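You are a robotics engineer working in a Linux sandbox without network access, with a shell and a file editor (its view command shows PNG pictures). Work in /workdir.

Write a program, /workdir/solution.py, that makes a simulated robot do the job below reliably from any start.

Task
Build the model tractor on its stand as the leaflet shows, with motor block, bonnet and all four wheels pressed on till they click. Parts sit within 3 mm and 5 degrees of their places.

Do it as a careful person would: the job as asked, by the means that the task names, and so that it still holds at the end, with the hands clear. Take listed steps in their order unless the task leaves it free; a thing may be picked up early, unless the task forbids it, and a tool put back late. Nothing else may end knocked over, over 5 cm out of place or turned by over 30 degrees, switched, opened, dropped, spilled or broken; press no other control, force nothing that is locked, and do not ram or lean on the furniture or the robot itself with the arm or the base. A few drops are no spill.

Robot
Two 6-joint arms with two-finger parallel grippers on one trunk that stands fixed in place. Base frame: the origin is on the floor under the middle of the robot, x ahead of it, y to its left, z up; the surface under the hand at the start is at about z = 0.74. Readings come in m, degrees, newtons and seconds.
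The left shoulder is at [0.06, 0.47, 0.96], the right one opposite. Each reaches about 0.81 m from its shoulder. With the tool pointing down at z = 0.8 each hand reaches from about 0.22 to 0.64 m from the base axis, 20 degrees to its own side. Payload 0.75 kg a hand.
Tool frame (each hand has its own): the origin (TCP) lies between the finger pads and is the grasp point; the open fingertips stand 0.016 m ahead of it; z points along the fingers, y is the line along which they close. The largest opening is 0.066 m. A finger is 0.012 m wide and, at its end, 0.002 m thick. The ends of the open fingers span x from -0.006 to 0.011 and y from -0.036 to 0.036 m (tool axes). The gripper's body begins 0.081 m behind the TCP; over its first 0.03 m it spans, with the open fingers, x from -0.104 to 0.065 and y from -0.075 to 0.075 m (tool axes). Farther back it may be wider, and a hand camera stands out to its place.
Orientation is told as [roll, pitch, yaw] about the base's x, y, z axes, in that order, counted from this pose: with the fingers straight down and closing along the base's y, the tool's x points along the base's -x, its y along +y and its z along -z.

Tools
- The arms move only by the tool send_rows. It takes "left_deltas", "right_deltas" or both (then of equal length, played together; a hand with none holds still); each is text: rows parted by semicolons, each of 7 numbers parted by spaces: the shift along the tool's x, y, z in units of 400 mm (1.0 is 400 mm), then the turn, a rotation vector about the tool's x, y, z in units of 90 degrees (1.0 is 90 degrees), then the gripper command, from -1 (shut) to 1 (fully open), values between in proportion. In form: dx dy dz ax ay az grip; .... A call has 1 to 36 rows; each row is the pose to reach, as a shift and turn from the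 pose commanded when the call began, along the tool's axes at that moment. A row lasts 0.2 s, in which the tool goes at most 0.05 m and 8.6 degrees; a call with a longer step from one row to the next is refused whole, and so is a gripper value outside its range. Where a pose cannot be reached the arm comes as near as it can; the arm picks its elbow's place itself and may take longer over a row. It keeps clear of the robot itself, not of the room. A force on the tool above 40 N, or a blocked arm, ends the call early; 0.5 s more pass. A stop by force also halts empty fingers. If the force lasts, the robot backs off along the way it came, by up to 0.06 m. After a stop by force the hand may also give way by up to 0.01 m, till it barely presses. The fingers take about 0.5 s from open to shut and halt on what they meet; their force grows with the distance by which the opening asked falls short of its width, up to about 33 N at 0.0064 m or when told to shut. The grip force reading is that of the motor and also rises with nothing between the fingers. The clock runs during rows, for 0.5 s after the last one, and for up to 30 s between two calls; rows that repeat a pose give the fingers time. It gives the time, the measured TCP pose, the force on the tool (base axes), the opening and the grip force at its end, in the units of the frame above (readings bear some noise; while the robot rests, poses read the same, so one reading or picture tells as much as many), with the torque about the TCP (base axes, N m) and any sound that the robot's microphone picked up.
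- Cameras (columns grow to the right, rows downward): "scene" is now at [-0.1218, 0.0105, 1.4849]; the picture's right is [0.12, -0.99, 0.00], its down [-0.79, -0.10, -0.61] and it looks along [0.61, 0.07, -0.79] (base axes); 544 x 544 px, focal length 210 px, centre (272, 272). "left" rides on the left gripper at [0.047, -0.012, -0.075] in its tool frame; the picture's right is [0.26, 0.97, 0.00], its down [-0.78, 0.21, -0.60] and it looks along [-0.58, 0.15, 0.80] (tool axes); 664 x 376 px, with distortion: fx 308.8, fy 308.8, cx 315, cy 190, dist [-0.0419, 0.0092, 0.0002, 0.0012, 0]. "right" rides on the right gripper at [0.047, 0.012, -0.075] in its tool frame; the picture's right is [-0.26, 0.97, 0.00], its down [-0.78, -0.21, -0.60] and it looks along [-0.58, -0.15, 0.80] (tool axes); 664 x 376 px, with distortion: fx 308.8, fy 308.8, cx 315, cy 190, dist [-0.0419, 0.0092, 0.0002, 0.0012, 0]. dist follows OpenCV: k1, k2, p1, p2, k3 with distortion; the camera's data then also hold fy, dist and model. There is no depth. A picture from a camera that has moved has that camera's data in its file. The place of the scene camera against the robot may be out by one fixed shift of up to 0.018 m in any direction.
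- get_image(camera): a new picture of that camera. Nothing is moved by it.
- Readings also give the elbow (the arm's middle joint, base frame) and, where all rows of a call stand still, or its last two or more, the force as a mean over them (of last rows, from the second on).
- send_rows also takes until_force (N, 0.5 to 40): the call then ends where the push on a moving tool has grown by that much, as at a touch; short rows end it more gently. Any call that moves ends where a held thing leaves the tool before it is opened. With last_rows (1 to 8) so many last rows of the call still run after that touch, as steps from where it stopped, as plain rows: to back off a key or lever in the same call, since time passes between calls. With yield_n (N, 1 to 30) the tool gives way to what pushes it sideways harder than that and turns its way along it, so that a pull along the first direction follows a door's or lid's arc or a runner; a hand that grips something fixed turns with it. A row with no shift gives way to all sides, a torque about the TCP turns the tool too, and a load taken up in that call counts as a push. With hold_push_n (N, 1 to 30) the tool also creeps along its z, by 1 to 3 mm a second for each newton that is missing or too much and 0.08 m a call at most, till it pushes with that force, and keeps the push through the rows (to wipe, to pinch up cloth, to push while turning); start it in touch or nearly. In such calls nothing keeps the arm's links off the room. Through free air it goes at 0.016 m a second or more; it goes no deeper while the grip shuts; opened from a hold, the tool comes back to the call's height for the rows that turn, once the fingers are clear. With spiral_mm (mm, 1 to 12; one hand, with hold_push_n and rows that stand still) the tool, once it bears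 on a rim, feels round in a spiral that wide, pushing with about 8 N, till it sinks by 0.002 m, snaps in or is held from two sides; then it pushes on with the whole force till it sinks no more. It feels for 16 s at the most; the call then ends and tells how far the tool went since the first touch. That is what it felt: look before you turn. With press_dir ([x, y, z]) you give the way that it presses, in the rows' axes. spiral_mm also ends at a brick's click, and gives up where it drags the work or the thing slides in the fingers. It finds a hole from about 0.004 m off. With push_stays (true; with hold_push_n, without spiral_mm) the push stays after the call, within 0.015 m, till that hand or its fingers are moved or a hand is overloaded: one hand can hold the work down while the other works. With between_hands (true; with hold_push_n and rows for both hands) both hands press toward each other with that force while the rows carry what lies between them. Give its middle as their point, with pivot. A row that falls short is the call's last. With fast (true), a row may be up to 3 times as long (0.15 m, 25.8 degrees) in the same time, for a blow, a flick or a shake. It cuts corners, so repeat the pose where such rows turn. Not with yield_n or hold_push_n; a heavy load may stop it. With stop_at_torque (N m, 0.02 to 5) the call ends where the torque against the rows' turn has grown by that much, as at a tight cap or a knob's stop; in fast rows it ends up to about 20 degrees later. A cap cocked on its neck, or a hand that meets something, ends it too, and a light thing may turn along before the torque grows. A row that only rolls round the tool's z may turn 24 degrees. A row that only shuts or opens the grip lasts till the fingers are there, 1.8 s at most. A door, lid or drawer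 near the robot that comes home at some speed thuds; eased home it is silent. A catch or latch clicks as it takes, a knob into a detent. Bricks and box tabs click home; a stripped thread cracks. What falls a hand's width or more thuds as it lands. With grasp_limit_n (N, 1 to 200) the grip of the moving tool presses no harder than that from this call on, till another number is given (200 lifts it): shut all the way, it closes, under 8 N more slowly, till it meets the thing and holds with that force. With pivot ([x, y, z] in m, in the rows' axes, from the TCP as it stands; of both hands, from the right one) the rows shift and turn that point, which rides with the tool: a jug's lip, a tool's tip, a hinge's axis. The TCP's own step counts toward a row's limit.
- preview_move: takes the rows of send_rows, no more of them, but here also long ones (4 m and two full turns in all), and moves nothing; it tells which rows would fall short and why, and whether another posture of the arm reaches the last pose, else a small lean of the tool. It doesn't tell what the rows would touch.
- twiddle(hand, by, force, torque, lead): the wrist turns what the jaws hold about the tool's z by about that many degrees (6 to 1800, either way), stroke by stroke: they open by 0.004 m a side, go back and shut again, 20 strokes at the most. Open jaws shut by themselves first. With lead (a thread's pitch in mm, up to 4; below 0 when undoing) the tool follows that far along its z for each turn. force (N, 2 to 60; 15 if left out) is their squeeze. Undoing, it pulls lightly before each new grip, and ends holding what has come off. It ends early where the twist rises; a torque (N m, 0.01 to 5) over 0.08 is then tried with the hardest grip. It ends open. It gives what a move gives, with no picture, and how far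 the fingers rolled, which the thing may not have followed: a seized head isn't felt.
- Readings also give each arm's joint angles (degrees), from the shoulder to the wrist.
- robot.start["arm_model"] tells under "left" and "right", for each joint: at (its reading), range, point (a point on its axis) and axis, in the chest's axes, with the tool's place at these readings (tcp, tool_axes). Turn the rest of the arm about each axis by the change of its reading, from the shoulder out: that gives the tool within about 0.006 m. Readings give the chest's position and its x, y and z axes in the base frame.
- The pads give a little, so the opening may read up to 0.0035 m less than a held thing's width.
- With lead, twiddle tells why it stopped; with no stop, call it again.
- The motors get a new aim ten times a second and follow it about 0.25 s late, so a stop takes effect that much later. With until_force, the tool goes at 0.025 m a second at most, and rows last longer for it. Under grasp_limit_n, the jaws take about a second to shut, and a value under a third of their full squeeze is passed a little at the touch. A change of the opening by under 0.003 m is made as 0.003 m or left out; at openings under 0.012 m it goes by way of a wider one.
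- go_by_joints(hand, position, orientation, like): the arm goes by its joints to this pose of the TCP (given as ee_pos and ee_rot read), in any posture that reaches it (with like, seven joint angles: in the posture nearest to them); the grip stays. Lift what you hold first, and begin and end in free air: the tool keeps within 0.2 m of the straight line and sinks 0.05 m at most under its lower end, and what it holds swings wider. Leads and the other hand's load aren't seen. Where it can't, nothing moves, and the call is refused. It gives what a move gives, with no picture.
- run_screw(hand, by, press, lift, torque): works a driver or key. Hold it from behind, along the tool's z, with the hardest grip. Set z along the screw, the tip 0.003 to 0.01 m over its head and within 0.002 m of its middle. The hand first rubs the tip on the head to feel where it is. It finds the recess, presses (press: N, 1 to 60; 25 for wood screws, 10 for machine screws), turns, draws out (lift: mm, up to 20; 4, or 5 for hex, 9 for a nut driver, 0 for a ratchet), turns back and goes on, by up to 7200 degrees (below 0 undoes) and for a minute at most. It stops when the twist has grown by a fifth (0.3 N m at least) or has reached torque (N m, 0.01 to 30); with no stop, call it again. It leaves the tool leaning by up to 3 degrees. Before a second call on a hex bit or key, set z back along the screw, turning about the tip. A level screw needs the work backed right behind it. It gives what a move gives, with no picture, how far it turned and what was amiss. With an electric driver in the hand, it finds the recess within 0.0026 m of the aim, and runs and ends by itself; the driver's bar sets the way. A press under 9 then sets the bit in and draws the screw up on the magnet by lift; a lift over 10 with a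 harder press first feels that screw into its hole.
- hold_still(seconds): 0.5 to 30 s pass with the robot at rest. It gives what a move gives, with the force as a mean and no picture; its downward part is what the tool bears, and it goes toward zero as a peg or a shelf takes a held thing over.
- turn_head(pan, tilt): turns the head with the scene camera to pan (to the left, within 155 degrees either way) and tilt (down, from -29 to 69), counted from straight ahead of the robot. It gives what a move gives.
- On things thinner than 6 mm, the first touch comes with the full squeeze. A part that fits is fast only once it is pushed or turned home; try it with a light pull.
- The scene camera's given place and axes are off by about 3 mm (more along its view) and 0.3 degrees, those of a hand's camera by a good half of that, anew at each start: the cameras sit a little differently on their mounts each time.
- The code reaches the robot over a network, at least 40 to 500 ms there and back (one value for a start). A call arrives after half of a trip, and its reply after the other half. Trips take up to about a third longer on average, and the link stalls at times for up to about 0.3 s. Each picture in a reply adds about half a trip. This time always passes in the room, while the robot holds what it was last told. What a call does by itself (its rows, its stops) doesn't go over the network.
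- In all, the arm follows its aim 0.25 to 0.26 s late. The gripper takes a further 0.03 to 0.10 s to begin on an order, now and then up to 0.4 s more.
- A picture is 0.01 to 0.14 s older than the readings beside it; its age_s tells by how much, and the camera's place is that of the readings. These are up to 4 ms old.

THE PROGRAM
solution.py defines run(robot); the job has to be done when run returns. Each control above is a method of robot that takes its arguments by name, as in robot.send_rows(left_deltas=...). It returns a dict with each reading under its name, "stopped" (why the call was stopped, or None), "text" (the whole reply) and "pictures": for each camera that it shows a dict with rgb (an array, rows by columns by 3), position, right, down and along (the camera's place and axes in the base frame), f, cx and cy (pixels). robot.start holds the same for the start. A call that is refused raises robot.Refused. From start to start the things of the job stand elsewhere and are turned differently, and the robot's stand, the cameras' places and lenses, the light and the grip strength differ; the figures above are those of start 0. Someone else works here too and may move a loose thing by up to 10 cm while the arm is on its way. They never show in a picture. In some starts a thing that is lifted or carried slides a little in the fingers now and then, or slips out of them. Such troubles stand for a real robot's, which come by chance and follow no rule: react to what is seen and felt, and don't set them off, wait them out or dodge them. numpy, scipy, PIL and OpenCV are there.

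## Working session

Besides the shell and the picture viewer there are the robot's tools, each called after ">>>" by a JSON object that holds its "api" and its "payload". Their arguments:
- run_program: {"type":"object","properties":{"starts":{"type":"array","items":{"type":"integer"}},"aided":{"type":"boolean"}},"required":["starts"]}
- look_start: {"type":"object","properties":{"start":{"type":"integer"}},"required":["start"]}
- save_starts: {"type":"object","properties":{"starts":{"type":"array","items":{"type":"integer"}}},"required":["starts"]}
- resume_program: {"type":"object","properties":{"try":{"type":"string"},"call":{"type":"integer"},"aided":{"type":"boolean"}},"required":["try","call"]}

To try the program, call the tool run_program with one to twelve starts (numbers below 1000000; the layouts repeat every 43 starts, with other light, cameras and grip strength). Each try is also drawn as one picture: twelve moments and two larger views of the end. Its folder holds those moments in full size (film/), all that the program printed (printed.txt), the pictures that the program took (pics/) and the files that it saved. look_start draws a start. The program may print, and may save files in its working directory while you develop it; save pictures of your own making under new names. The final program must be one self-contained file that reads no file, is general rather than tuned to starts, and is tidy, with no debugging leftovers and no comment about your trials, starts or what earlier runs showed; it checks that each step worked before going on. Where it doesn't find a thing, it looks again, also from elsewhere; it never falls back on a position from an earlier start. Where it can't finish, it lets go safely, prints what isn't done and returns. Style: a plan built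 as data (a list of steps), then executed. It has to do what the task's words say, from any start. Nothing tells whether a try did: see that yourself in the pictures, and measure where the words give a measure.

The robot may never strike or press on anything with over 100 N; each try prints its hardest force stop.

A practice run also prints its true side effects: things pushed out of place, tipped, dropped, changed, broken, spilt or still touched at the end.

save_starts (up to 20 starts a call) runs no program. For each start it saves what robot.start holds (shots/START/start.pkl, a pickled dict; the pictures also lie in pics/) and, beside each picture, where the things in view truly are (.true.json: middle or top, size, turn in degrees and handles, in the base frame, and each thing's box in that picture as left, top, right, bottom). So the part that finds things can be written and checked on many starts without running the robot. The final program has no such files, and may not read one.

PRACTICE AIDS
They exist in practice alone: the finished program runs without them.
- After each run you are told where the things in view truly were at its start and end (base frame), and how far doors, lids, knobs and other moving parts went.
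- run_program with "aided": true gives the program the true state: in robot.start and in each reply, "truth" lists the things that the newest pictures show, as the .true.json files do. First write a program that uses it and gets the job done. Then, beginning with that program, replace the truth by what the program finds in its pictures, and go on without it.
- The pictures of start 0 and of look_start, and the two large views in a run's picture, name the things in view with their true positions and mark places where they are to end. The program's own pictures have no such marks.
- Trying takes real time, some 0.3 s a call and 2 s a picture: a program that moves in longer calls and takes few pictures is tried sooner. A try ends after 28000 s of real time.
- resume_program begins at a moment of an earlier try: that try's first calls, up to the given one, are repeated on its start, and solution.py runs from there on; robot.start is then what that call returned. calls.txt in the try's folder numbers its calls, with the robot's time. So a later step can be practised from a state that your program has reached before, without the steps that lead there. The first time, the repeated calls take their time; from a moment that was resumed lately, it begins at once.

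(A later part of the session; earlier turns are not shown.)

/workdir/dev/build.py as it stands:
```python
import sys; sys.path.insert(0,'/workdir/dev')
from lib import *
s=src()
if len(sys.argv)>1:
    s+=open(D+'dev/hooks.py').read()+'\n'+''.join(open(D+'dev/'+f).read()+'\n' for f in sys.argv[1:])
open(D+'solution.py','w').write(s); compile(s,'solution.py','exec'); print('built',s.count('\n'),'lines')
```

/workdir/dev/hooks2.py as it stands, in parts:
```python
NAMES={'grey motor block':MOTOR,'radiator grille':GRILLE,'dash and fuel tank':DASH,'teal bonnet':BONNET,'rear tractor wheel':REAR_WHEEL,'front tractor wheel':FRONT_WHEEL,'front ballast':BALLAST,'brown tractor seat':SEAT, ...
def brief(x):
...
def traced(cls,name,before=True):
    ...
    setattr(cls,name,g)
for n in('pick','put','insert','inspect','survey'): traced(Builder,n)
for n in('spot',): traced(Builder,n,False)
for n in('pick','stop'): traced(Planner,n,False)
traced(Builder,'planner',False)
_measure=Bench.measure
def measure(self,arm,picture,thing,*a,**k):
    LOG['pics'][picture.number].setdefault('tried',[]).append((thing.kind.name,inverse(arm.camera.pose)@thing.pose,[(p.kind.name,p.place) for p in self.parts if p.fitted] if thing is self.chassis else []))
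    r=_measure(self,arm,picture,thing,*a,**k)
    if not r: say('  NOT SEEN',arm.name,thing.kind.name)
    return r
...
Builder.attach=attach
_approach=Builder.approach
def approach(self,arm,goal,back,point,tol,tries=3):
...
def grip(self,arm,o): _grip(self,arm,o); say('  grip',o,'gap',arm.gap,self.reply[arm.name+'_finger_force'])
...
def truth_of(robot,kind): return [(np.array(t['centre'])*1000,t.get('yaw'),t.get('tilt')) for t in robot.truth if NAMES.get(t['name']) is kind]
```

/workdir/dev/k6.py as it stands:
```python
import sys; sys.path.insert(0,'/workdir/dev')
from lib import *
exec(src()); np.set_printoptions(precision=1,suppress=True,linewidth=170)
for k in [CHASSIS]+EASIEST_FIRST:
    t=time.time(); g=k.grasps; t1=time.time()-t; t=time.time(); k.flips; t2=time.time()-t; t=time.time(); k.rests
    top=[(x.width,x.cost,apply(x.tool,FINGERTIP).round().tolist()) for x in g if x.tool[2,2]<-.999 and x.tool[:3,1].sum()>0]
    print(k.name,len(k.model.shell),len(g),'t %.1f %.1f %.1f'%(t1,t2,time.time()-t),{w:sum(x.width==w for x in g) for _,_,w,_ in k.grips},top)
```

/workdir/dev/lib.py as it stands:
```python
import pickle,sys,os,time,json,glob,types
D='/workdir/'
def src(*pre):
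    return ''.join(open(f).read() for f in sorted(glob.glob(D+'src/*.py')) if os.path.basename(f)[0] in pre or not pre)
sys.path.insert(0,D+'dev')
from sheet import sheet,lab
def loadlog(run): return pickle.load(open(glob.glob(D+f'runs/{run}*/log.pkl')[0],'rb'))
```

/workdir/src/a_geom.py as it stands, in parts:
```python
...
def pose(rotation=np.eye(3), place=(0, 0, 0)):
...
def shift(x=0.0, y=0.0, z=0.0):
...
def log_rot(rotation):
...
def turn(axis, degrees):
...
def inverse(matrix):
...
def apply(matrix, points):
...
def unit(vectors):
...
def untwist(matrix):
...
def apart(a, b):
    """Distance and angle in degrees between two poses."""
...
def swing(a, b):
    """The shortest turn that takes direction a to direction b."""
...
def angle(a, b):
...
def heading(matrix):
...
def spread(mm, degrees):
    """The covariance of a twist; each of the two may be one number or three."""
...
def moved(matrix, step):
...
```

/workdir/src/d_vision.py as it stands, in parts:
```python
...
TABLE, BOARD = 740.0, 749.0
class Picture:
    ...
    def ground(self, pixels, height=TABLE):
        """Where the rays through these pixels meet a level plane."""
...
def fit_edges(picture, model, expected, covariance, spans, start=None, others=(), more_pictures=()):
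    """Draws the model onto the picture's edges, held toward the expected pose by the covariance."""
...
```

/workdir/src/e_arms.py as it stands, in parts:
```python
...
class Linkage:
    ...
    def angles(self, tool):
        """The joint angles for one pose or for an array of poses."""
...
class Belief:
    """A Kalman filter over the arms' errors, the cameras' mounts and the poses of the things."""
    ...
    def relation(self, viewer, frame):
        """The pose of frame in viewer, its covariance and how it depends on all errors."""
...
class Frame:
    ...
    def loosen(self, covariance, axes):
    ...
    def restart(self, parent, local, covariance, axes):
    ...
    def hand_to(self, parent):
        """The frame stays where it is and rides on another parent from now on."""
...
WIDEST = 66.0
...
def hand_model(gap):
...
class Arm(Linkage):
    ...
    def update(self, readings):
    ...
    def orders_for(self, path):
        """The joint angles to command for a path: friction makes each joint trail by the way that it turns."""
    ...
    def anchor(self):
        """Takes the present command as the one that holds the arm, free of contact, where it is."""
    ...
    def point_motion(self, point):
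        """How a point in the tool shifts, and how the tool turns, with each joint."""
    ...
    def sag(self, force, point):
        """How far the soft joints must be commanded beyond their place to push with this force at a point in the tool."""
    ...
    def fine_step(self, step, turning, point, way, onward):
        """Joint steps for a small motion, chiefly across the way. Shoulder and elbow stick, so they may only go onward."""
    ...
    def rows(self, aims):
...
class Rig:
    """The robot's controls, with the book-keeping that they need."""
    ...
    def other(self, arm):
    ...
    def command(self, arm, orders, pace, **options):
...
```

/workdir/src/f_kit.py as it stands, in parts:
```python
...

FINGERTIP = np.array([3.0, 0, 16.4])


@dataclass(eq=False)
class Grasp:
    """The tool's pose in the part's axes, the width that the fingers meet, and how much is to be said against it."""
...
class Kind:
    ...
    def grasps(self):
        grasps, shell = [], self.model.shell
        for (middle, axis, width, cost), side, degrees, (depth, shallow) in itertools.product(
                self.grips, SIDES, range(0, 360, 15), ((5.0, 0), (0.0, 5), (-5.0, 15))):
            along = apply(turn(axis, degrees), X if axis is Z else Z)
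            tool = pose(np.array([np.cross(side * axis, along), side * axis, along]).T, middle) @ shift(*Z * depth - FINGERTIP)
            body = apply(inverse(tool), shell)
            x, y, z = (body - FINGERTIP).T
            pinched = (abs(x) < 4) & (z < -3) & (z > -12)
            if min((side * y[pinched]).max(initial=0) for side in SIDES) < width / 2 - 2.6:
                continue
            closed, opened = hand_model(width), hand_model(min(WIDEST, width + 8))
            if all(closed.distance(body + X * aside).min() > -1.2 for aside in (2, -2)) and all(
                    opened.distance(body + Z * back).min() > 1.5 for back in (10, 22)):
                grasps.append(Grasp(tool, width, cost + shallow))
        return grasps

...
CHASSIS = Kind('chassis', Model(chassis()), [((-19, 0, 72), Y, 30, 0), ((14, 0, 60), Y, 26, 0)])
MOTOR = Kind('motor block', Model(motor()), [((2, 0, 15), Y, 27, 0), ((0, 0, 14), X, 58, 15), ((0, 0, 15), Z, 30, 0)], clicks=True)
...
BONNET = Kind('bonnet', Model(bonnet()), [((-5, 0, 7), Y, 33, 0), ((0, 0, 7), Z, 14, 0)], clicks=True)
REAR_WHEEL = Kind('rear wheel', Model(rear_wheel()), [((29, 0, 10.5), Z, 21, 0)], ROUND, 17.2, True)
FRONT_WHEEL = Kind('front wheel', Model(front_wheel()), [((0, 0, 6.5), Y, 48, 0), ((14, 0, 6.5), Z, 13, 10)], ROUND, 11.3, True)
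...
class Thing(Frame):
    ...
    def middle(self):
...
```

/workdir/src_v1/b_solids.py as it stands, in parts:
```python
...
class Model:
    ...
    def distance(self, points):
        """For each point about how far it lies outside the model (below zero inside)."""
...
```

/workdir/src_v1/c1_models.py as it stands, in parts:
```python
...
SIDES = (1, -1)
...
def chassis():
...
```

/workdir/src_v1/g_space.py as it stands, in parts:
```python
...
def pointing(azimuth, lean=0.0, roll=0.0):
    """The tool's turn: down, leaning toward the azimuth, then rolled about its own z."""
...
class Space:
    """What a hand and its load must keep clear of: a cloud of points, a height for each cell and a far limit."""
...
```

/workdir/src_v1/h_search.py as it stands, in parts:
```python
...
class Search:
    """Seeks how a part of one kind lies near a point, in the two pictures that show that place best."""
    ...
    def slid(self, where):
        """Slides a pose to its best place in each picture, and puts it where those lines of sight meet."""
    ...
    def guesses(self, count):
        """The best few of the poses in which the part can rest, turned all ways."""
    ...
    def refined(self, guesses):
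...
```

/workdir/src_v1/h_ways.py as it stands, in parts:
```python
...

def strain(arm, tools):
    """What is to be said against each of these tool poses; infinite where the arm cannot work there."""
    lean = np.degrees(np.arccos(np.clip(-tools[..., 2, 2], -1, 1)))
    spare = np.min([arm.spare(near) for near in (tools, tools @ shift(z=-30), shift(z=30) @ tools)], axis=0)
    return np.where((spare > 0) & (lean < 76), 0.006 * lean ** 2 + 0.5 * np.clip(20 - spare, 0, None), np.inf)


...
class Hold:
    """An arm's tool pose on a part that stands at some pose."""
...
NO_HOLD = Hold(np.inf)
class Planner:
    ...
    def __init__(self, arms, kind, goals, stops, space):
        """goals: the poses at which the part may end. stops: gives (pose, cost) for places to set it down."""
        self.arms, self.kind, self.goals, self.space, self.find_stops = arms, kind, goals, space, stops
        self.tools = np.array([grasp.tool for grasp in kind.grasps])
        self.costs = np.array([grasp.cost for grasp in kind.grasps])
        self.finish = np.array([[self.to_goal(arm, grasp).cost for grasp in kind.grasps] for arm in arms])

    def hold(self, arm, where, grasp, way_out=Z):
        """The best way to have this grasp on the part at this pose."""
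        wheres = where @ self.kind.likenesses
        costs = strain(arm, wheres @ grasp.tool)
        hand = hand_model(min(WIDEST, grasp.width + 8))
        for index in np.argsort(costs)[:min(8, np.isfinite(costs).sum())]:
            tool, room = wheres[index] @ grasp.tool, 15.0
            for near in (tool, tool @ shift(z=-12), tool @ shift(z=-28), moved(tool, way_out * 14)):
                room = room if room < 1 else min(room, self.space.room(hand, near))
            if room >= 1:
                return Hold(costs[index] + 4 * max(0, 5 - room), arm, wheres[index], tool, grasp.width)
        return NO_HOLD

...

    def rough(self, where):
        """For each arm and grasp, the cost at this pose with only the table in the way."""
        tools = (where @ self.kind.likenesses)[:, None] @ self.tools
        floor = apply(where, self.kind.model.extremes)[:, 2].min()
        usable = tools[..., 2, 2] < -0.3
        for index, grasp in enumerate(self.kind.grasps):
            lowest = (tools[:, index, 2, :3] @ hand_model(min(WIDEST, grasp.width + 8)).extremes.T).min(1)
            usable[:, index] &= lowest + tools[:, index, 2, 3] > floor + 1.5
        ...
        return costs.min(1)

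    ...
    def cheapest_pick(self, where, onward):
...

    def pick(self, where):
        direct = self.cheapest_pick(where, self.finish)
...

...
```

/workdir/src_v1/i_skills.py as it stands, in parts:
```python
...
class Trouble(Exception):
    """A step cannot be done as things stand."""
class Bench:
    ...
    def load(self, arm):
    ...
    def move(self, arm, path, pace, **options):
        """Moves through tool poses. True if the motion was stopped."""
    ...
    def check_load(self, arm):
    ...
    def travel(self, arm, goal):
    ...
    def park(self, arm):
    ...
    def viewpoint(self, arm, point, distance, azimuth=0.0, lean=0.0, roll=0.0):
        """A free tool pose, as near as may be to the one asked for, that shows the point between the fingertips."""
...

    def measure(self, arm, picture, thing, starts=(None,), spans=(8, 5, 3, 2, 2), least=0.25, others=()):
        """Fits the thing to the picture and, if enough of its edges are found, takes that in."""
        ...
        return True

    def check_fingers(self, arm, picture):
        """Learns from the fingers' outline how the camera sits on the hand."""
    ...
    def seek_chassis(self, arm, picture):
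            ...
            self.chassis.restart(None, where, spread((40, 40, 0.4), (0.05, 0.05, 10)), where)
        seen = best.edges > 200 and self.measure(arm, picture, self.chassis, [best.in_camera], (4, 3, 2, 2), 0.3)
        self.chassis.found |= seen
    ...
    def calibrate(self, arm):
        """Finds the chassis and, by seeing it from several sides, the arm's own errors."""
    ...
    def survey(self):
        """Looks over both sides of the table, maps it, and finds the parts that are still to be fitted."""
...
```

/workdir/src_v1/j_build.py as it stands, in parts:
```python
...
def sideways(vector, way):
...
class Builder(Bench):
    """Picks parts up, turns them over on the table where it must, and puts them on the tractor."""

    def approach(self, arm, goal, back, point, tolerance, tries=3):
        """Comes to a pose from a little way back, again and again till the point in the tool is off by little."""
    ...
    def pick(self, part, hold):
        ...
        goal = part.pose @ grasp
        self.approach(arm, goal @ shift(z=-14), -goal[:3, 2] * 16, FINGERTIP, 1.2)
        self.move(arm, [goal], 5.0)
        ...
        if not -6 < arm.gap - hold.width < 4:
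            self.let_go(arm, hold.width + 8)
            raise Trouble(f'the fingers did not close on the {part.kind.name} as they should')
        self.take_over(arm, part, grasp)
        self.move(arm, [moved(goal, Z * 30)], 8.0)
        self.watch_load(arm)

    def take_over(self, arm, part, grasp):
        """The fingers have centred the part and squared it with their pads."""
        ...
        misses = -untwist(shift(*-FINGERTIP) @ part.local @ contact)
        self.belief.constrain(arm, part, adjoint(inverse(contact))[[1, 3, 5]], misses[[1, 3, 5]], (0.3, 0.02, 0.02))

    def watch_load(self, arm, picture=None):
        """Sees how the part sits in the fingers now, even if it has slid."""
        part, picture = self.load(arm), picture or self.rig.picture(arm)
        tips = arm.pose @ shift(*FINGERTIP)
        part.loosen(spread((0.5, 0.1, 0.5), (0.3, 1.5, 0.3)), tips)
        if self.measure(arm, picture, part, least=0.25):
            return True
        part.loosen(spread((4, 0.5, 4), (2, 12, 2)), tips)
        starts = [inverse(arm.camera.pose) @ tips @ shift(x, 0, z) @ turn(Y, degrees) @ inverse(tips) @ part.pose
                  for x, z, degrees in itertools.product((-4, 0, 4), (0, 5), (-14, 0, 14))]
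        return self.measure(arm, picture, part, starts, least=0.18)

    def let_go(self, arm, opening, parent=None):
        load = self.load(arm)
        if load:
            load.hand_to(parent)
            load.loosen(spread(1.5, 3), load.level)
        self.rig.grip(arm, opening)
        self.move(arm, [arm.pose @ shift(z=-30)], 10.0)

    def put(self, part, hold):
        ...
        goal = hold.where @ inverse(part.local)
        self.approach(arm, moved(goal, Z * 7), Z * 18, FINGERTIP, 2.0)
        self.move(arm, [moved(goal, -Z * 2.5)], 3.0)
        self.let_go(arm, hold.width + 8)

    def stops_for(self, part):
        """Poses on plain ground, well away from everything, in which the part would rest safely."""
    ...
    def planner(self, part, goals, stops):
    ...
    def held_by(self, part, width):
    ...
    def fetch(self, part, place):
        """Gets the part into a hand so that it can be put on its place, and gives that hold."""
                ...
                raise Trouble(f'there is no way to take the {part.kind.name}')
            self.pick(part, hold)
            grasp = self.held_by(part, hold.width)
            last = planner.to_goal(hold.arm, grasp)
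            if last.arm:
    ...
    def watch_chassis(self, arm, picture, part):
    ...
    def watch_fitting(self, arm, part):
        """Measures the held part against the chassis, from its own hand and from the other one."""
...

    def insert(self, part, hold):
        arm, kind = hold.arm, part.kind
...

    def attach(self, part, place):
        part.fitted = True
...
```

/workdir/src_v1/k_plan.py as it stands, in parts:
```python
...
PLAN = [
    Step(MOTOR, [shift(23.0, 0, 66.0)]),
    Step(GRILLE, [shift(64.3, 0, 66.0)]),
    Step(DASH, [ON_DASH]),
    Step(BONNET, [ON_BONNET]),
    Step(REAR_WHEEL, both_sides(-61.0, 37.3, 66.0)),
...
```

```bash
cd /workdir && python3 - <<'EOF'
def sub(f,a,b,n=1):
    s=open(f).read(); assert s.count(a)>=1,(f,a); open(f,'w').write(s.replace(a,b) if n==0 else s.replace(a,b,n))
f='src/f_kit.py'
sub(f,"""            body = apply(inverse(tool), shell)
            x, y, z = (body - FINGERTIP).T
            pinched = (abs(x) < 4) & (z < -3) & (z > -12)
            if min((side * y[pinched]).max(initial=0) for side in SIDES) < width / 2 - 2.6:
                continue
            closed, opened = hand_model(width), hand_model(min(WIDEST, width + 8))
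""","""            if max(self.model.distance(apply(tool, PAD + Y * pad * width / 2)).min() for pad in SIDES) > 2.3:
                continue
            body, closed, opened = apply(inverse(tool), shell), hand_model(width), hand_model(min(WIDEST, width + 8))
""")
sub(f,"""FINGERTIP = np.array([3.0, 0, 16.4])
""","""FINGERTIP = np.array([3.0, 0, 16.4])
PAD = FINGERTIP - list(itertools.product((-3, 0, 3), [0], range(3, 13)))
""")
f='src/h_ways.py'
s=open(f).read()
a=s.index("def strain"); b=s.index("@dataclass\nclass Hold")
s=s[:a]+'''def strain(arm, tools, upright=0.006):
    """What is to be said against each of these tool poses; infinite where the arm cannot work there."""
    lean = np.degrees(np.arccos(np.clip(-tools[..., 2, 2], -1, 1)))
    spare = np.min([arm.spare(near) for near in (tools, tools @ shift(z=-30), shift(z=30) @ tools)], axis=0)
    return np.where((spare > 0) & (lean < 76), upright * lean ** 2 + 0.5 * np.clip(20 - spare, 0, None), np.inf)


'''+s[b:]
a=s.index("    def hold(self"); b=s.index("    def rough")
s=s[:a]+'''    def hold(self, arm, where, grasp, fitting=False):
        """The best way to have this grasp on the part at this pose."""
        wheres = where @ self.kind.likenesses
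        costs = strain(arm, wheres @ grasp.tool, 0.03 if fitting else 0.006)
        hand = hand_model(min(WIDEST, grasp.width + (4 if fitting else 8)))
        for index in np.argsort(costs)[:min(6, (costs < 130).sum())]:
            tool, room = wheres[index] @ grasp.tool, 15.0
            for near in (tool, tool @ shift(z=-22), moved(tool, where[:3, 2] * 14 if fitting else Z * 14)):
                room = room if room < 0.5 else min(room, self.room(hand, near))
            if room >= 0.5:
                return Hold(costs[index] + 4 * max(0, 4 - room), arm, wheres[index], tool, grasp.width)
        return NO_HOLD

    def room(self, hand, tool):
        key = hand, tool.tobytes()
        if key not in self.rooms:
            self.rooms[key] = self.space.room(hand, tool)
        return self.rooms[key]

    def to_goal(self, arm, grasp):
        return min((self.hold(arm, goal, grasp, True) for goal in self.goals), key=lambda hold: hold.cost)

'''+s[b:]
s=s.replace("""        self.tools = np.array""","""        self.rooms = {}
        self.tools = np.array""")
open(f,'w').write(s)

f='src/i_skills.py'
s=open(f).read()
a=s.index("    def measure(self"); b=s.index("    def check_fingers")
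s=s[:a]+'''    def measure(self, arm, picture, thing, jumps=(), spans=(8, 5, 3, 2, 2), least=0.25, others=(), start=None):
        """Fits the thing to the picture and, if enough of its edges are found, takes that in.
        jumps: other poses that it may have gone to unnoticed; one is believed if it fits clearly better."""
        expected, covariance, _ = self.belief.relation(arm.camera, thing)
        view = inverse(arm.camera.pose)
        others = [(other.model, view @ other.pose) for other in others]
        fit = fit_edges(picture, thing.model, expected, covariance, spans, start, others)
        if len(jumps):
            loose = thing.own(spread(4, 8), thing.level)
            rivals = [fit_edges(picture, thing.model, view @ jump, covariance + loose, spans, None, others) for jump in jumps]
            rival = max(rivals, key=lambda rival: rival.support * min(rival.edges, 0.8 * fit.edges + 10))
            if rival.support > max(1.12 * fit.support + 0.02, least):
                thing.loosen(spread(4, 8), thing.level)
                fit = fit_edges(picture, thing.model, expected, covariance + loose, (3, 2), rival.in_camera, others)
        if fit.support < least:
            return False
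        self.belief.absorb(arm.camera, thing, fit)
        picture.pose = arm.camera.pose
        return True

'''+s[b:]
s=s.replace("self.measure(arm, picture, self.chassis, [best.in_camera], (4, 3, 2, 2), 0.3)","self.measure(arm, picture, self.chassis, (), (4, 3, 2, 2), 0.3, start=best.in_camera)")
open(f,'w').write(s)

f='src/j_build.py'
s=open(f).read()
a=s.index("    def approach"); b=s.index("    def pick")
s=s[:a]+'''    def align(self, arm, goal, back, point, tolerance):
        """Comes to a pose from a little way back, and corrects till the point in the tool is off by little."""
        way = unit(back)
        for attempt in range(3):
            self.move(arm, [moved(goal, back)] * 2 * bool(attempt) + [goal], 8.0)
            for _ in range(4):
                miss = apply(goal, point) - apply(arm.pose, point)
                turning = goal[:3, :3] @ log_rot(inverse(arm.pose) @ goal)
                if sideways(miss, way) < tolerance and abs(miss @ way) < 2 and np.linalg.norm(turning) < 0.03 * tolerance:
                    arm.anchor()
                    return True
                step = arm.fine_step(miss, turning, point, way, True)
                left = miss - arm.point_motion(point)[0] @ step
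                if sideways(left, way) > tolerance or abs(left @ way) > 2:
                    break
                self.rig.command(arm, [arm.angles(arm.aim) + step], 8.0)
            arm.anchor()
        return False

'''+s[b:]
s=s.replace("self.approach(arm, goal @ shift(z=-14), -goal[:3, 2] * 16, FINGERTIP, 1.2)","self.align(arm, goal @ shift(z=-14), -goal[:3, 2] * 16, FINGERTIP, 1.0)")
s=s.replace("self.approach(arm, moved(goal, Z * 7), Z * 18, FINGERTIP, 2.0)","self.align(arm, moved(goal, Z * 7), Z * 18, FINGERTIP, 2.0)")
s=s.replace("""            self.let_go(arm, hold.width + 8)
            raise Trouble(f'the fingers did not close on the {part.kind.name} as they should')
        self.take_over(arm, part, grasp)
        self.move(arm, [moved(goal, Z * 30)], 8.0)
        self.watch_load(arm)
""","""            self.let_go(arm, part)
            raise Trouble(f'the fingers did not close on the {part.kind.name} as they should')
        self.take_over(arm, part, grasp)

    def lift(self, arm):
        self.move(arm, [moved(arm.pose, Z * 30)], 8.0)
        self.watch_load(arm)
""")
s=s.replace("(0.3, 0.02, 0.02))","(0.5, 0.04, 0.025))")
a=s.index("    def watch_load"); b=s.index("    def put")
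s=s[:a]+'''    def watch_load(self, arm, picture=None):
        """Sees how the part sits in the fingers now, even if it has slid."""
        part, picture = self.load(arm), picture or self.rig.picture(arm)
        tips = arm.pose @ shift(*FINGERTIP)
        part.loosen(spread((0.4, 0.1, 0.4), (0.3, 1.5, 0.3)), tips)
        slides = [tips @ shift(x, 0, z) @ turn(Y, degrees) @ inverse(tips) @ part.pose
                  for x, z, degrees in ((0, 0, 0), (4, 0, 0), (-4, 0, 0), (0, 5, 0), (0, 0, 14), (0, 0, -14))]
        return self.measure(arm, picture, part, slides, least=0.18)

    def let_go(self, arm, part):
        """Opens as far as there is room, and draws the fingers back."""
        if part.parent is arm:
            part.hand_to(None)
        space, tool = self.space(part, far=part.middle[0] + 30), arm.pose
        self.rig.grip(arm, max((min(WIDEST, round(arm.gap) + more) for more in (16, 11, 7, 4)),
                               key=lambda gap: min(1.5, space.room(hand_model(gap), tool))))
        self.move(arm, [tool @ shift(z=-32)], 8.0)

'''+s[b:]
s=s.replace("""        self.move(arm, [moved(goal, -Z * 2.5)], 3.0)
        self.let_go(arm, hold.width + 8)
""","""        self.move(arm, [moved(goal, -Z * 2.5)], 3.0)
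        self.let_go(arm, part)
        part.loosen(spread(1.5, 3), part.level)
""")
s=s.replace("""            self.pick(part, hold)
""","""            self.pick(part, hold)
            self.lift(hold.arm)
""")
a=s.index("    def insert"); b=s.index("    def attach")
s=s[:a]+'''    def push(self, arm, force, point, wiggle=0.0):
        """Pushes with this force from where the hand is, circling meanwhile by wiggle mm. True if something clicked."""
        order, way = arm.orders_for([arm.joints])[0] + arm.sag(force, point), unit(force)
        orders = [order]
        if wiggle:
            for phase in np.linspace(0, 4 * np.pi, 17)[1:]:
                step = swing(Z, way)[:3, :2] @ [np.cos(phase), np.sin(phase)] * wiggle * min(1, phase / (2 * np.pi) + 0.2)
                orders.append(order + arm.fine_step(step, np.zeros(3), point, way, False))
        self.rig.command(arm, orders + [order], 5.0)
        self.check_load(arm)
        return 'click' in self.rig.reply['text']

    def insert(self, part, hold):
        arm, kind = hold.arm, part.kind
        place, way = inverse(self.chassis.pose) @ hold.where, hold.where[:3, 2]

        def tool_at(height):
            return self.chassis.pose @ place @ shift(z=height) @ inverse(part.local)

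        def offset():
            return inverse(self.chassis.pose @ place) @ part.pose

        self.travel(arm, tool_at(kind.travel + 16))
        witness = self.rig.other(arm)
        self.travel(witness, self.viewpoint(witness, hold.where[:3, 3] + way * 15, 190, lean=28))
        self.watch_fitting(arm, part)
        self.align(arm, tool_at(kind.travel + 3), way * 13, part.local[:3, 3], 0.6)
        self.watch_fitting(arm, part)
        self.align(arm, tool_at(kind.travel + 3), way * 13, part.local[:3, 3], 0.35)
        self.push_home(arm, part, tool_at, offset)
        self.let_go(arm, part)
        part.hand_to(self.chassis)
        return place

    def press(self, part, place, point):
        """Presses on a point of a part with the shut fingertips. True if it clicked."""
        where = self.chassis.pose @ place
        way, spot, best = where[:3, 2], apply(where, point), NO_HOLD
        space = self.space(part, far=spot[0] + 60)
        own = Space([apply(part.pose, part.model.shell)], self.floor, 1000)
        for arm, lean, azimuth, roll in itertools.product(self.arms, (0, 12, 24, 45, 60), range(0, 360, 30), range(0, 360, 45)):
            tool = shift(*spot) @ pointing(azimuth, lean, roll) @ shift(*-FINGERTIP)
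            cost = strain(arm, tool, 0.002) + 0.01 * angle(-tool[:3, 2], way) ** 2
            if cost < min(best.cost, 60) and min(space.room(hand_model(0), tool), own.room(hand_model(0), moved(tool, way * 14)) + 1) > 4:
                best = Hold(cost, arm, where, tool)
        arm = best.arm
        self.park(self.rig.other(arm))
        out = (inverse(where) @ part.pose)[2, 3]
        self.travel(arm, moved(best.tool, way * (out + 22)))
        self.rig.grip(arm, 0)
        self.align(arm, moved(best.tool, way * (out + 5)), way * 15, FINGERTIP, 1.0)
        self.move(arm, [best.tool], 3.0)
        clicked = self.press_on(arm, way, lambda: (apply(arm.pose, FINGERTIP) - spot) @ way)
        self.move(arm, [moved(best.tool, way * 25)], 8.0)
        return clicked

'''+s[b:]
open(f,'w').write(s)
EOF
cat > dev/hooks.py <<'EOF'


# ================================================================ dev hooks
import pickle, time, os, sys, traceback, copy, glob
np.set_printoptions(precision=2, suppress=True, linewidth=170)
LOG = dict(calls=[], pics=[], fits=[], marks=[], base=0)
_out = open('dev.txt', 'w', buffering=1)
def ncall(): return LOG['base'] + len(LOG['calls'])
def say(*a):
    print('%4.0f #%d' % (LOG.get('t', 0), ncall()), *[np.round(x, 2) if isinstance(x, float) else x for x in a], file=_out)
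class Proxy:
    def __init__(s, r): s.r = r; s.start = r.start; s.Refused = r.Refused; s.truth = {}; s.all_truth = []
    def __getattr__(s, name):
        def call(**kw):
            rep = getattr(s.r, name)(**kw)
            LOG['calls'].append((name, kw, {k: v for k, v in rep.items() if k != 'pictures'}))
            LOG['t'] = rep.get('time_s', LOG.get('t', 0))
            if rep.get('truth') is not None: s.truth = rep['truth']; s.all_truth += list(s.truth)
            extra = [l for l in rep['text'].split('\n') if l.strip() and not l.startswith(('left_', 'right_', 'left joints', 'right joints', 'chest', 'time_s', 'head pan', 'stops so far'))]
            if extra and name != 'get_image': say('   >>', ' | '.join(extra)[:400])
            if name == 'get_image': LOG['pics'].append(dict(pic={k: v for k, v in rep['pictures'][kw['camera']].items() if k != 'rgb'}, cam=kw['camera'], truth=rep.get('truth'), call=ncall(), fits=[]))
            return rep
        return call
_develop = Rig.develop
def develop(self, arm, picture):
    _develop(self, arm, picture)
    if LOG['pics']: LOG['pics'][-1].update(pose=picture.pose, white=picture.white, gap=arm.gap, mount=arm.camera.local, read=arm.read, tool=arm.pose, other=(self.other(arm).pose, self.other(arm).gap))
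    picture.number = len(LOG['pics']) - 1
    return picture
Rig.develop = develop
_absorb = Belief.absorb
def absorb(self, viewer, frame, fit):
    exp, cov, _ = self.relation(viewer, frame); name = frame.kind.name if hasattr(frame, 'kind') else 'fingers'
    c = shift(*frame.model.middle) if hasattr(frame, 'model') else np.eye(4)
    d = untwist(inverse(exp @ c) @ fit.in_camera @ c)
    _absorb(self, viewer, frame, fit)
    if not fit.edges: return
    LOG['pics'][-1]['fits'].append((name, fit.in_camera, fit.support)); LOG['pics'][-1]['pose2'] = viewer.pose
    say('  saw', viewer.parent.name[0], name, fit.support, fit.edges, d[:3].round(1), np.degrees(d[3:]).round(1))
Belief.absorb = absorb
class Pk(pickle.Pickler):
    def persistent_id(s, o):
        if isinstance(o, Proxy): return 'robot'
        if isinstance(o, type) and globals().get(o.__name__) is o and o.__module__ == Rig.__module__: return o.__name__
        if isinstance(o, Kind): return next(k for k, v in globals().items() if v is o)
def checkpoint(state, tag):
    Pk(open(f'ck_{ncall()}.pkl', 'wb')).dump(state); say('CHECKPOINT', tag, ncall())
def restore(robot, run, call):
    class U(pickle.Unpickler):
        def persistent_load(s, k): return robot if k == 'robot' else globals()[k]
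    LOG['base'] = call
    return U(open(glob.glob(f'/workdir/runs/{run}*/ck_{call}.pkl')[0], 'rb')).load()
def guarded(fn):
    def run(robot):
        t = time.time(); c = time.process_time()
        try: fn(Proxy(robot))
        except Exception: say(traceback.format_exc()); print('EXC', traceback.format_exc()[-80:])
        finally:
            pickle.dump(LOG, open('log.pkl', 'wb')); say('real', time.time() - t, 'cpu', time.process_time() - c)
    return run
EOF
python3 - <<'EOF'
s=open('/workdir/dev/hooks2.py').read()
a=s.index('_approach='); b=s.index('_grip=')
s=s[:a]+'''_align=Builder.align
def align(self,arm,goal,back,point,tol):
    n=len(LOG['calls']); cmd=Rig.command; trail=[]
    def c(rig,arm,*a,**k): r=cmd(rig,arm,*a,**k); trail.append(str((apply(arm.pose,point)-apply(goal,point)).round(1))+'%.1f'%apart(arm.pose,goal)[1]); return r
    Rig.command=c
    try: r=_align(self,arm,goal,back,point,tol)
    finally: Rig.command=cmd
    say('  align',r,*trail); return r
Builder.align=align
'''+s[b:]
s=s.replace("for n in('pick','put','insert','inspect','survey'): traced(Builder,n)","for n in('pick','put','insert','press'): traced(Builder,n,False)\nfor n in('inspect','survey'): traced(Builder,n,False)")
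s=s.replace("traced(Builder,'planner',False)\n","")
s=s.replace("""    LOG['pics'][picture.number].setdefault('tried',[]).append((thing.kind.name,inverse(arm.camera.pose)@thing.pose,[(p.kind.name,p.place) for p in self.parts if p.fitted] if thing is self.chassis else []))
    r=_measure(self,arm,picture,thing,*a,**k)
""","""    before=inverse(arm.camera.pose)@thing.pose
    r=_measure(self,arm,picture,thing,*a,**k)
    LOG['pics'][picture.number].setdefault('tried',[]).append((thing.kind.name,before,inverse(arm.camera.pose)@thing.pose,r,[(p.kind.name,p.place) for p in self.parts if p.fitted] if thing is self.chassis else []))
""")
s+='''def quick_spot(self,part,pictures,near=None):
    taken=[p.middle for p in self.parts if p.found]
    pts=[np.array(t['centre'])*1000 for t in self.rig.robot.all_truth[::-1] if NAMES.get(t['name']) is part.kind]
    pts=[p for p in pts if all(np.linalg.norm(p-q)>25 for q in taken)]
    if not pts: return _spot(self,part,pictures,near)
    search=Search(pictures,part.kind,pts[0])
    if not search.pictures: return False
    best=search.refined(search.guesses(2)); part.found=True
    part.restart(None,best.pose,spread(4,6),best.pose); return True
_spot=Builder.spot
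'''
open('/workdir/dev/hooks2.py','w').write(s)
EOF
cat > dev/x3.py <<'EOF'
Builder.spot=quick_spot
def clicked(b): return 'click' in b.rig.reply['text']
def push_home(self,arm,part,tool_at,offset):
    k=part.kind; way=(tool_at(1)-tool_at(0))[:3,3]; pt=part.local[:3,3]
    def tell(*h): o=offset(); say('  push',*h,o[:3,3].round(1),np.degrees(log_rot(o)).round(1),'F',arm.force,'gap',arm.gap); return o[2,3]
    h=tell('start'); self.move(arm,[moved(arm.pose,-way*(h-k.travel+5))],2.0); h=tell('down')
    for w in(1.5,3,4.5):
        if h<k.travel-3.2: break
        self.push(arm,-way*4,pt,w); h=tell('wiggle',w)
    if h<k.travel-3.2:
        self.move(arm,[moved(arm.pose,-way*(h+1))],2.0); h=tell('seat')
        for f in([4,8,12,16,20,25,30] if k.clicks and k is not REAR_WHEEL else [4]):
            if clicked(self): break
            self.push(arm,-way*f,pt); h=tell('force',f)
        self.was_click=clicked(self)
        if h>2.5: self.push(arm,-way*5,pt,2); h=tell('wiggle2')
    self.move(arm,[arm.pose],3.0)
    self.watch_fitting(arm,part); h=tell('seen')
    if h>k.travel-3: raise Trouble('not engaged')
Builder.push_home=push_home
def press_on(self,arm,way,height):
    for f in(4,8,12,16,20,25,30):
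        c=self.push(arm,-way*f,FINGERTIP); say('  press',f,height(),'F',arm.force)
        if c: return True
    return False
Builder.press_on=press_on
def ident(b,arm):
    base=arm.orders_for([arm.joints])[0]+arm.sag(-Z*8,FINGERTIP); rows=[]
    for j,d in enumerate(np.radians([1.5,.8,1,2.5,1.2,2.5])):
        for m in(1,2,0,-1,-2,0) if j!=1 else (1,2,3,0):
            b.rig.command(arm,[base+np.eye(6)[j]*d*m],8.0); r=b.rig.reply
            rows.append((j,m,arm.angles(arm.aim)-arm.read,arm.read,np.r_[arm.force,r[arm.name+'_wrist_torque']]))
    LOG['ident']=(arm.name,rows); b.move(arm,[arm.pose],5.0)
def move_stand(b,test):
    c=b.chassis; goal=moved(c.pose,X*(max(345,b.ground.front+85)-c.pose[0,3]))
    pl=b.planner(c,[goal],lambda:[]); hold=pl.cheapest_pick(c.pose,pl.finish); say(brief(hold)); arm=hold.arm
    b.pick(c,hold)
    if test: ident(b,arm)
    for _ in range(12):
        miss=(goal-c.pose)[:3,3]*[1,1,0]; d=np.linalg.norm(miss)
        if d<6: break
        want=moved(goal@inverse(c.local),-miss+unit(miss)*min(d,25))
        st=b.rig.command(arm,[arm.orders_for([arm.angles(want)])[0]+arm.sag(unit(miss)*10+Z*5,FINGERTIP)],8.0)
        say('drag',c.pose[:3,3],heading(c.pose),arm.force,arm.pose[:3,3]-want[:3,3])
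    b.move(arm,[arm.pose],5.0); b.let_go(arm,c)
    w=shift(*c.pose[:2,3],TABLE)@turn(Z,heading(c.pose)); c.restart(None,w,spread((4,4,.4),(.05,.05,2)),w)
    for arm in b.arms:
        b.park(b.rig.other(arm))
        b.measure(arm,b.look(arm,c.middle,200),c,spans=(14,10,8,5,3,2,2))
def one(b,robot,step,place):
    goal=b.chassis.pose@place
    part=min((p for p in b.parts if p.kind is step.kind and not p.fitted),key=lambda p:np.linalg.norm(p.middle-goal[:3,3]))
    hold=b.fetch(part,place); say('GOAL',brief(hold)); checkpoint((b,part,hold),'fetched '+part.kind.name); b.was_click=False
    place=b.insert(part,hold)
    def look():
        part.loosen(spread((.3,.3,2),(2,2,1)),part.pose)
        for arm in (hold.arm,b.rig.other(hold.arm)):
            pic=b.rig.picture(arm); b.watch_chassis(arm,pic,part); b.measure(arm,pic,part,others=[b.chassis],least=.15)
        o=inverse(place)@part.local; say('RESULT',part.kind.name,o[:3,3],np.degrees(log_rot(o)),'truth',[(apply(inverse(shift(*C[:2],740)@turn(Z,y-90)),c).round(1),t) for c,_,t in truth_of(robot,part.kind) for C,y,_ in truth_of(robot,CHASSIS)],'model',apply(place,part.model.middle))
    look()
    if part.kind.clicks and not b.was_click:
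        b.press(part,place,{MOTOR:(0,0,30),BONNET:(-4,0,14),REAR_WHEEL:(0,0,21),FRONT_WHEEL:(0,0,13)}[part.kind]); look()
    b.attach(part,place)
@guarded
def run(robot):
    b=Builder(robot,[s.kind for s in PLAN for _ in s.places])
    for arm in b.arms: b.calibrate(arm)
    b.survey(); checkpoint(b,'surveyed')
    move_stand(b,abs(b.chassis.pose[1,3]+15)<10); checkpoint(b,'moved')
    for step in PLAN:
        for place in step.places:
            try: one(b,robot,step,place)
            except Trouble as e:
                say('TROUBLE',step.kind.name,e)
                for arm in b.arms:
                    p=b.load(arm)
                    if p:
                        b.move(arm,[moved(arm.pose,Z*25)],8.0)
                        stop=b.planner(p,[b.chassis.pose@place],lambda:b.stops_for(p)).stop(arm,b.held_by(p,round(p.held_gap)))
                        b.put(p,stop)
    for arm in b.arms: b.park(arm)
EOF
python3 dev/k6.py | cut -c1-150; python3 dev/build.py hooks2.py x3.py
```

```text
chassis 7881 83 t 5.2 0.3 0.1 {30: 39, 26: 44} [(30, 0, [-19.0, 0.0, 67.0]), (30, 5, [-19.0, 0.0, 72.0]), (30, 15, [-19.0, 0.0, 77.0]), (26, 0, [14.0,
rear wheel 1751 144 t 1.5 0.1 0.5 {21: 144} []
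front wheel 778 276 t 1.5 0.1 0.5 {48: 132, 13: 144} [(48, 0, [0.0, 0.0, 2.0]), (48, 5, [0.0, 0.0, 6.0])]
bonnet 1028 215 t 1.6 0.0 0.1 {33: 138, 14: 77} [(33, 0, [-5.0, 0.0, 2.0]), (33, 5, [-5.0, 0.0, 7.0])]
mudguard 472 268 t 1.5 0.1 0.1 {28: 76, 56: 114, 18: 78} [(56, 15, [0.0, 16.0, 21.0]), (18, 15, [0.0, 16.0, 27.0]), (18, 20, [0.0, 16.0, 32.0])]
dash 314 288 t 1.0 0.0 0.1 {30: 144, 20: 144} [(30, 0, [0.0, 0.0, 14.0]), (30, 5, [0.0, 0.0, 19.0]), (30, 15, [-0.0, 0.0, 24.0]), (20, 3, [0.0, -0.0, 
ballast 437 432 t 1.8 0.0 0.0 {34: 144, 18: 288} [(34, 0, [0.0, 0.0, 6.0]), (34, 5, [0.0, 0.0, 11.0]), (34, 15, [-0.0, 0.0, 16.0]), (18, 0, [0.0, -0.0
air cleaner 248 106 t 0.3 0.0 0.2 {16: 106} [(16, 0, [0.0, 0.0, 12.0]), (16, 5, [0.0, 0.0, 17.0])]
seat 279 270 t 0.8 0.0 0.1 {30: 132, 27: 138} [(30, 0, [-2.0, 0.0, 11.0]), (30, 5, [-2.0, 0.0, 16.0]), (27, 20, [0.0, -0.0, 9.0]), (27, 25, [0.0, 0.0,
motor block 886 354 t 2.0 0.0 0.1 {27: 144, 58: 144, 30: 66} [(27, 0, [2.0, 0.0, 10.0]), (27, 5, [2.0, 0.0, 15.0]), (27, 15, [2.0, 0.0, 20.0]), (58, 1
roll bar 730 388 t 2.0 0.0 0.1 {49: 124, 38: 122, 10: 142} [(49, 0, [0.0, 0.0, 53.0]), (49, 5, [0.0, 0.0, 58.0]), (49, 15, [-0.0, 0.0, 63.0]), (10, 0,
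steering wheel 312 110 t 0.5 0.0 0.2 {33: 110} [(33, 0, [0.0, 0.0, 10.0]), (33, 5, [0.0, 0.0, 15.0])]
grille 408 526 t 2.0 0.0 0.1 {16: 288, 30: 238} [(16, 0, [0.0, -0.0, 19.0]), (16, 5, [0.0, 0.0, 24.0]), (16, 15, [0.0, 0.0, 29.0]), (16, 3, [0.0, -0.0
exhaust 316 132 t 0.4 0.0 0.2 {12: 132} [(12, 0, [0.0, 0.0, 15.0]), (12, 5, [0.0, 0.0, 20.0]), (12, 15, [-0.0, 0.0, 25.0])]
built 2188 lines
```

```bash
cd /workdir && python3 - <<'EOF'
s=open('dev/x3.py').read()
s=s.replace("def ident(b,arm):","""_inspect=Builder.inspect
def inspect(self,part):
    r=_inspect(self,part)
    if r and part.kind in(REAR_WHEEL,FRONT_WHEEL) and part.pose[1,2]*part.middle[1]<0:
        m=shift(*part.model.middle); w=part.pose@m@turn(X,180)@inverse(m); part.restart(None,w,spread(1.5,1.5),w@m); say('flipped')
    return r
Builder.inspect=inspect
def ident(b,arm):""")
open('dev/x3.py','w').write(s)
EOF
python3 dev/build.py hooks2.py x3.py
```

```text
built 2195 lines
```

>>> {"api": "run_program", "payload": {"starts": [2,4,3], "aided": true}}

```text
start 2: the program ran to its end; ended at 763 s after 362 calls; force stops 0; side effects: none; picture: runs/011_start2/film.png
truly, at the start (base frame, m): tractor chassis on its stand middle [0.468, -0.015, 0.784], turned -90.0 degrees; radiator grille middle [0.417, 0.139, 0.764], turned 150.0 degrees; dash and fuel tank middle [0.389, 0.267, 0.771], turned 162.0 degrees; steering wheel middle [0.487, -0.192, 0.757], turned 178.0 degrees; exhaust stack middle [0.634, -0.143, 0.764], turned 113.0 degrees; air cleaner middle [0.443, -0.265, 0.76], turned -90.0 degrees; brown tractor seat middle [0.524, 0.272, 0.766], turned -112.0 degrees; roll bar middle [0.353, -0.182, 0.789], turned -90.0 degrees; front ballast middle [0.391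, 0.191, 0.758], turned 35.0 degrees; mudguard middle [0.343, 0.141, 0.766], turned -80.0 degrees; mudguard middle [0.312, -0.229, 0.766], turned 163.0 degrees; grey motor block middle [0.597, 0.29, 0.763], turned 62.0 degrees; teal bonnet middle [0.595, -0.251, 0.76], turned -164.0 degrees; rear tractor wheel middle [0.478, 0.322, 0.791], turned 0.0 degrees; front tractor wheel middle [0.373, 0.326, 0.773], turned -2.0 degrees; rear tractor wheel middle [0.463, -0.361, 0.791], turned 3.0 degrees
truly, at the end (base frame, m): tractor chassis on its stand middle [0.352, -0.013, 0.784], turned -89.0 degrees; radiator grille middle [0.417, 0.139, 0.764], turned 150.0 degrees; dash and fuel tank middle [0.389, 0.267, 0.771], turned 162.0 degrees; steering wheel middle [0.487, -0.192, 0.757], turned 178.0 degrees; exhaust stack middle [0.634, -0.143, 0.764], turned 113.0 degrees; air cleaner middle [0.443, -0.265, 0.76], turned -90.0 degrees; brown tractor seat middle [0.524, 0.272, 0.766], turned -112.0 degrees; roll bar middle [0.353, -0.182, 0.789], turned -90.0 degrees; front ballast middle [0.391, 0.191, 0.758], turned 35.0 degrees; mudguard middle [0.343, 0.141, 0.766], turned -80.0 degrees; mudguard middle [0.312, -0.229, 0.766], turned 162.0 degrees; grey motor block middle [0.42, 0.401, 0.759], turned -130.0 degrees; teal bonnet middle [0.595, -0.252, 0.76], turned -164.0 degrees; rear tractor wheel middle [0.478, 0.322, 0.791], turned -1.0 degrees; front tractor wheel middle [0.373, 0.326, 0.773], turned -3.0 degrees; rear tractor wheel middle [0.388, -0.07, 0.792], turned -19.0 degrees
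EXC imensions (has 0, gufunc core with signature (n?,k),(k,m?)->(n?,m?) requires 1)

start 4: the program ran to its end; ended at 723 s after 353 calls; force stops 1, the hardest at 40 N; side effects: tractor right rear wheel is still touched; picture: runs/011_start4/film.png
truly, at the start (base frame, m): tractor chassis on its stand middle [0.502, 0.037, 0.784], turned -113.0 degrees; radiator grille middle [0.524, 0.185, 0.764], turned 114.0 degrees; dash and fuel tank middle [0.464, 0.341, 0.771], turned -169.0 degrees; steering wheel middle [0.503, -0.132, 0.757], turned -90.0 degrees; exhaust stack middle [0.678, -0.178, 0.764], turned -114.0 degrees; air cleaner middle [0.55, -0.142, 0.76], turned -15.0 degrees; brown tractor seat middle [0.348, 0.274, 0.766], turned -11.0 degrees; roll bar middle [0.403, -0.132, 0.789], turned -90.0 degrees; front ballast middle [0.474, 0.176, 0.758], turned -16.0 degrees; mudguard middle [0.548, 0.265, 0.766], turned 108.0 degrees; mudguard middle [0.372, -0.239, 0.766], turned 163.0 degrees; grey motor block middle [0.602, 0.325, 0.763], turned 99.0 degrees; teal bonnet middle [0.623, -0.247, 0.76], turned -172.0 degrees; rear tractor wheel middle [0.508, 0.381, 0.791], turned -1.0 degrees; front tractor wheel middle [0.402, 0.381, 0.773], turned -1.0 degrees; rear tractor wheel middle [0.513, -0.311, 0.791], turned 5.0 degrees
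truly, at the end (base frame, m): tractor chassis on its stand middle [0.398, 0.037, 0.784], turned -111.0 degrees; radiator grille middle [0.339, 0.06, 0.821], turned -111.0 degrees; dash and fuel tank middle [0.417, 0.029, 0.842], turned -111.0 degrees; steering wheel middle [0.503, -0.132, 0.757], turned -90.0 degrees; exhaust stack middle [0.678, -0.178, 0.764], turned -114.0 degrees; air cleaner middle [0.55, -0.142, 0.76], turned -15.0 degrees; brown tractor seat middle [0.348, 0.274, 0.766], turned -11.0 degrees; roll bar middle [0.403, -0.132, 0.789], turned -90.0 degrees; front ballast middle [0.474, 0.176, 0.758], turned -16.0 degrees; mudguard middle [0.548, 0.265, 0.766], turned 108.0 degrees; grey motor block middle [0.377, 0.045, 0.825], turned -111.0 degrees; teal bonnet middle [0.623, -0.248, 0.76], turned -172.0 degrees; rear tractor wheel middle [0.508, 0.381, 0.791], turned -1.0 degrees; front tractor wheel middle [0.403, 0.381, 0.773], turned -1.0 degrees; rear tractor wheel middle [0.431, -0.046, 0.82], turned 143.0 degrees; front tractor wheel middle [0.408, -0.307, 0.773], turned 1.0 degrees
EXC imensions (has 0, gufunc core with signature (n?,k),(k,m?)->(n?,m?) requires 1)

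start 3: the program ran to its end; ended at 729 s after 399 calls; force stops 0; side effects: none; picture: runs/011_start3/film.png
truly, at the start (base frame, m): tractor chassis on its stand middle [0.543, 0.013, 0.784], turned 84.0 degrees; radiator grille middle [0.397, 0.112, 0.764], turned 67.0 degrees; dash and fuel tank middle [0.557, 0.236, 0.771], turned 61.0 degrees; steering wheel middle [0.532, -0.171, 0.757], turned 53.0 degrees; exhaust stack middle [0.637, -0.121, 0.764], turned -110.0 degrees; air cleaner middle [0.507, -0.23, 0.76], turned -115.0 degrees; brown tractor seat middle [0.436, 0.271, 0.766], turned -34.0 degrees; roll bar middle [0.403, -0.182, 0.789], turned -90.0 degrees; front ballast middle [0.346, 0.162, 0.758], turned -5.0 degrees; mudguard middle [0.366, 0.275, 0.766], turned -91.0 degrees; mudguard middle [0.356, -0.276, 0.766], turned 12.0 degrees; grey motor block middle [0.607, 0.313, 0.763], turned 135.0 degrees; teal bonnet middle [0.601, -0.25, 0.76], turned 73.0 degrees; rear tractor wheel middle [0.503, 0.329, 0.791], turned 6.0 degrees; front tractor wheel middle [0.398, 0.322, 0.773], turned 4.0 degrees; rear tractor wheel middle [0.513, -0.361, 0.791], turned 3.0 degrees
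truly, at the end (base frame, m): tractor chassis on its stand middle [0.374, -0.007, 0.783], turned 83.0 degrees; radiator grille middle [0.437, -0.015, 0.821], turned 84.0 degrees; dash and fuel tank middle [0.353, -0.005, 0.841], turned 83.0 degrees; steering wheel middle [0.532, -0.171, 0.757], turned 53.0 degrees; exhaust stack middle [0.637, -0.121, 0.764], turned -110.0 degrees; air cleaner middle [0.507, -0.23, 0.76], turned -115.0 degrees; brown tractor seat middle [0.436, 0.271, 0.766], turned -34.0 degrees; roll bar middle [0.403, -0.182, 0.789], turned -90.0 degrees; front ballast middle [0.346, 0.162, 0.758], turned -5.0 degrees; mudguard middle [0.366, 0.275, 0.766], turned -91.0 degrees; mudguard middle [0.356, -0.276, 0.766], turned 12.0 degrees; grey motor block middle [0.526, 0.16, 0.763], turned 113.0 degrees; teal bonnet middle [0.402, -0.016, 0.836], turned 83.0 degrees; rear tractor wheel middle [0.32, 0.049, 0.804], turned -8.0 degrees; front tractor wheel middle [0.437, 0.028, 0.788], turned -7.0 degrees; rear tractor wheel middle [0.513, -0.361, 0.791], turned 4.0 degrees
EXC imensions (has 0, gufunc core with signature (n?,k),(k,m?)->(n?,m?) requires 1)
```

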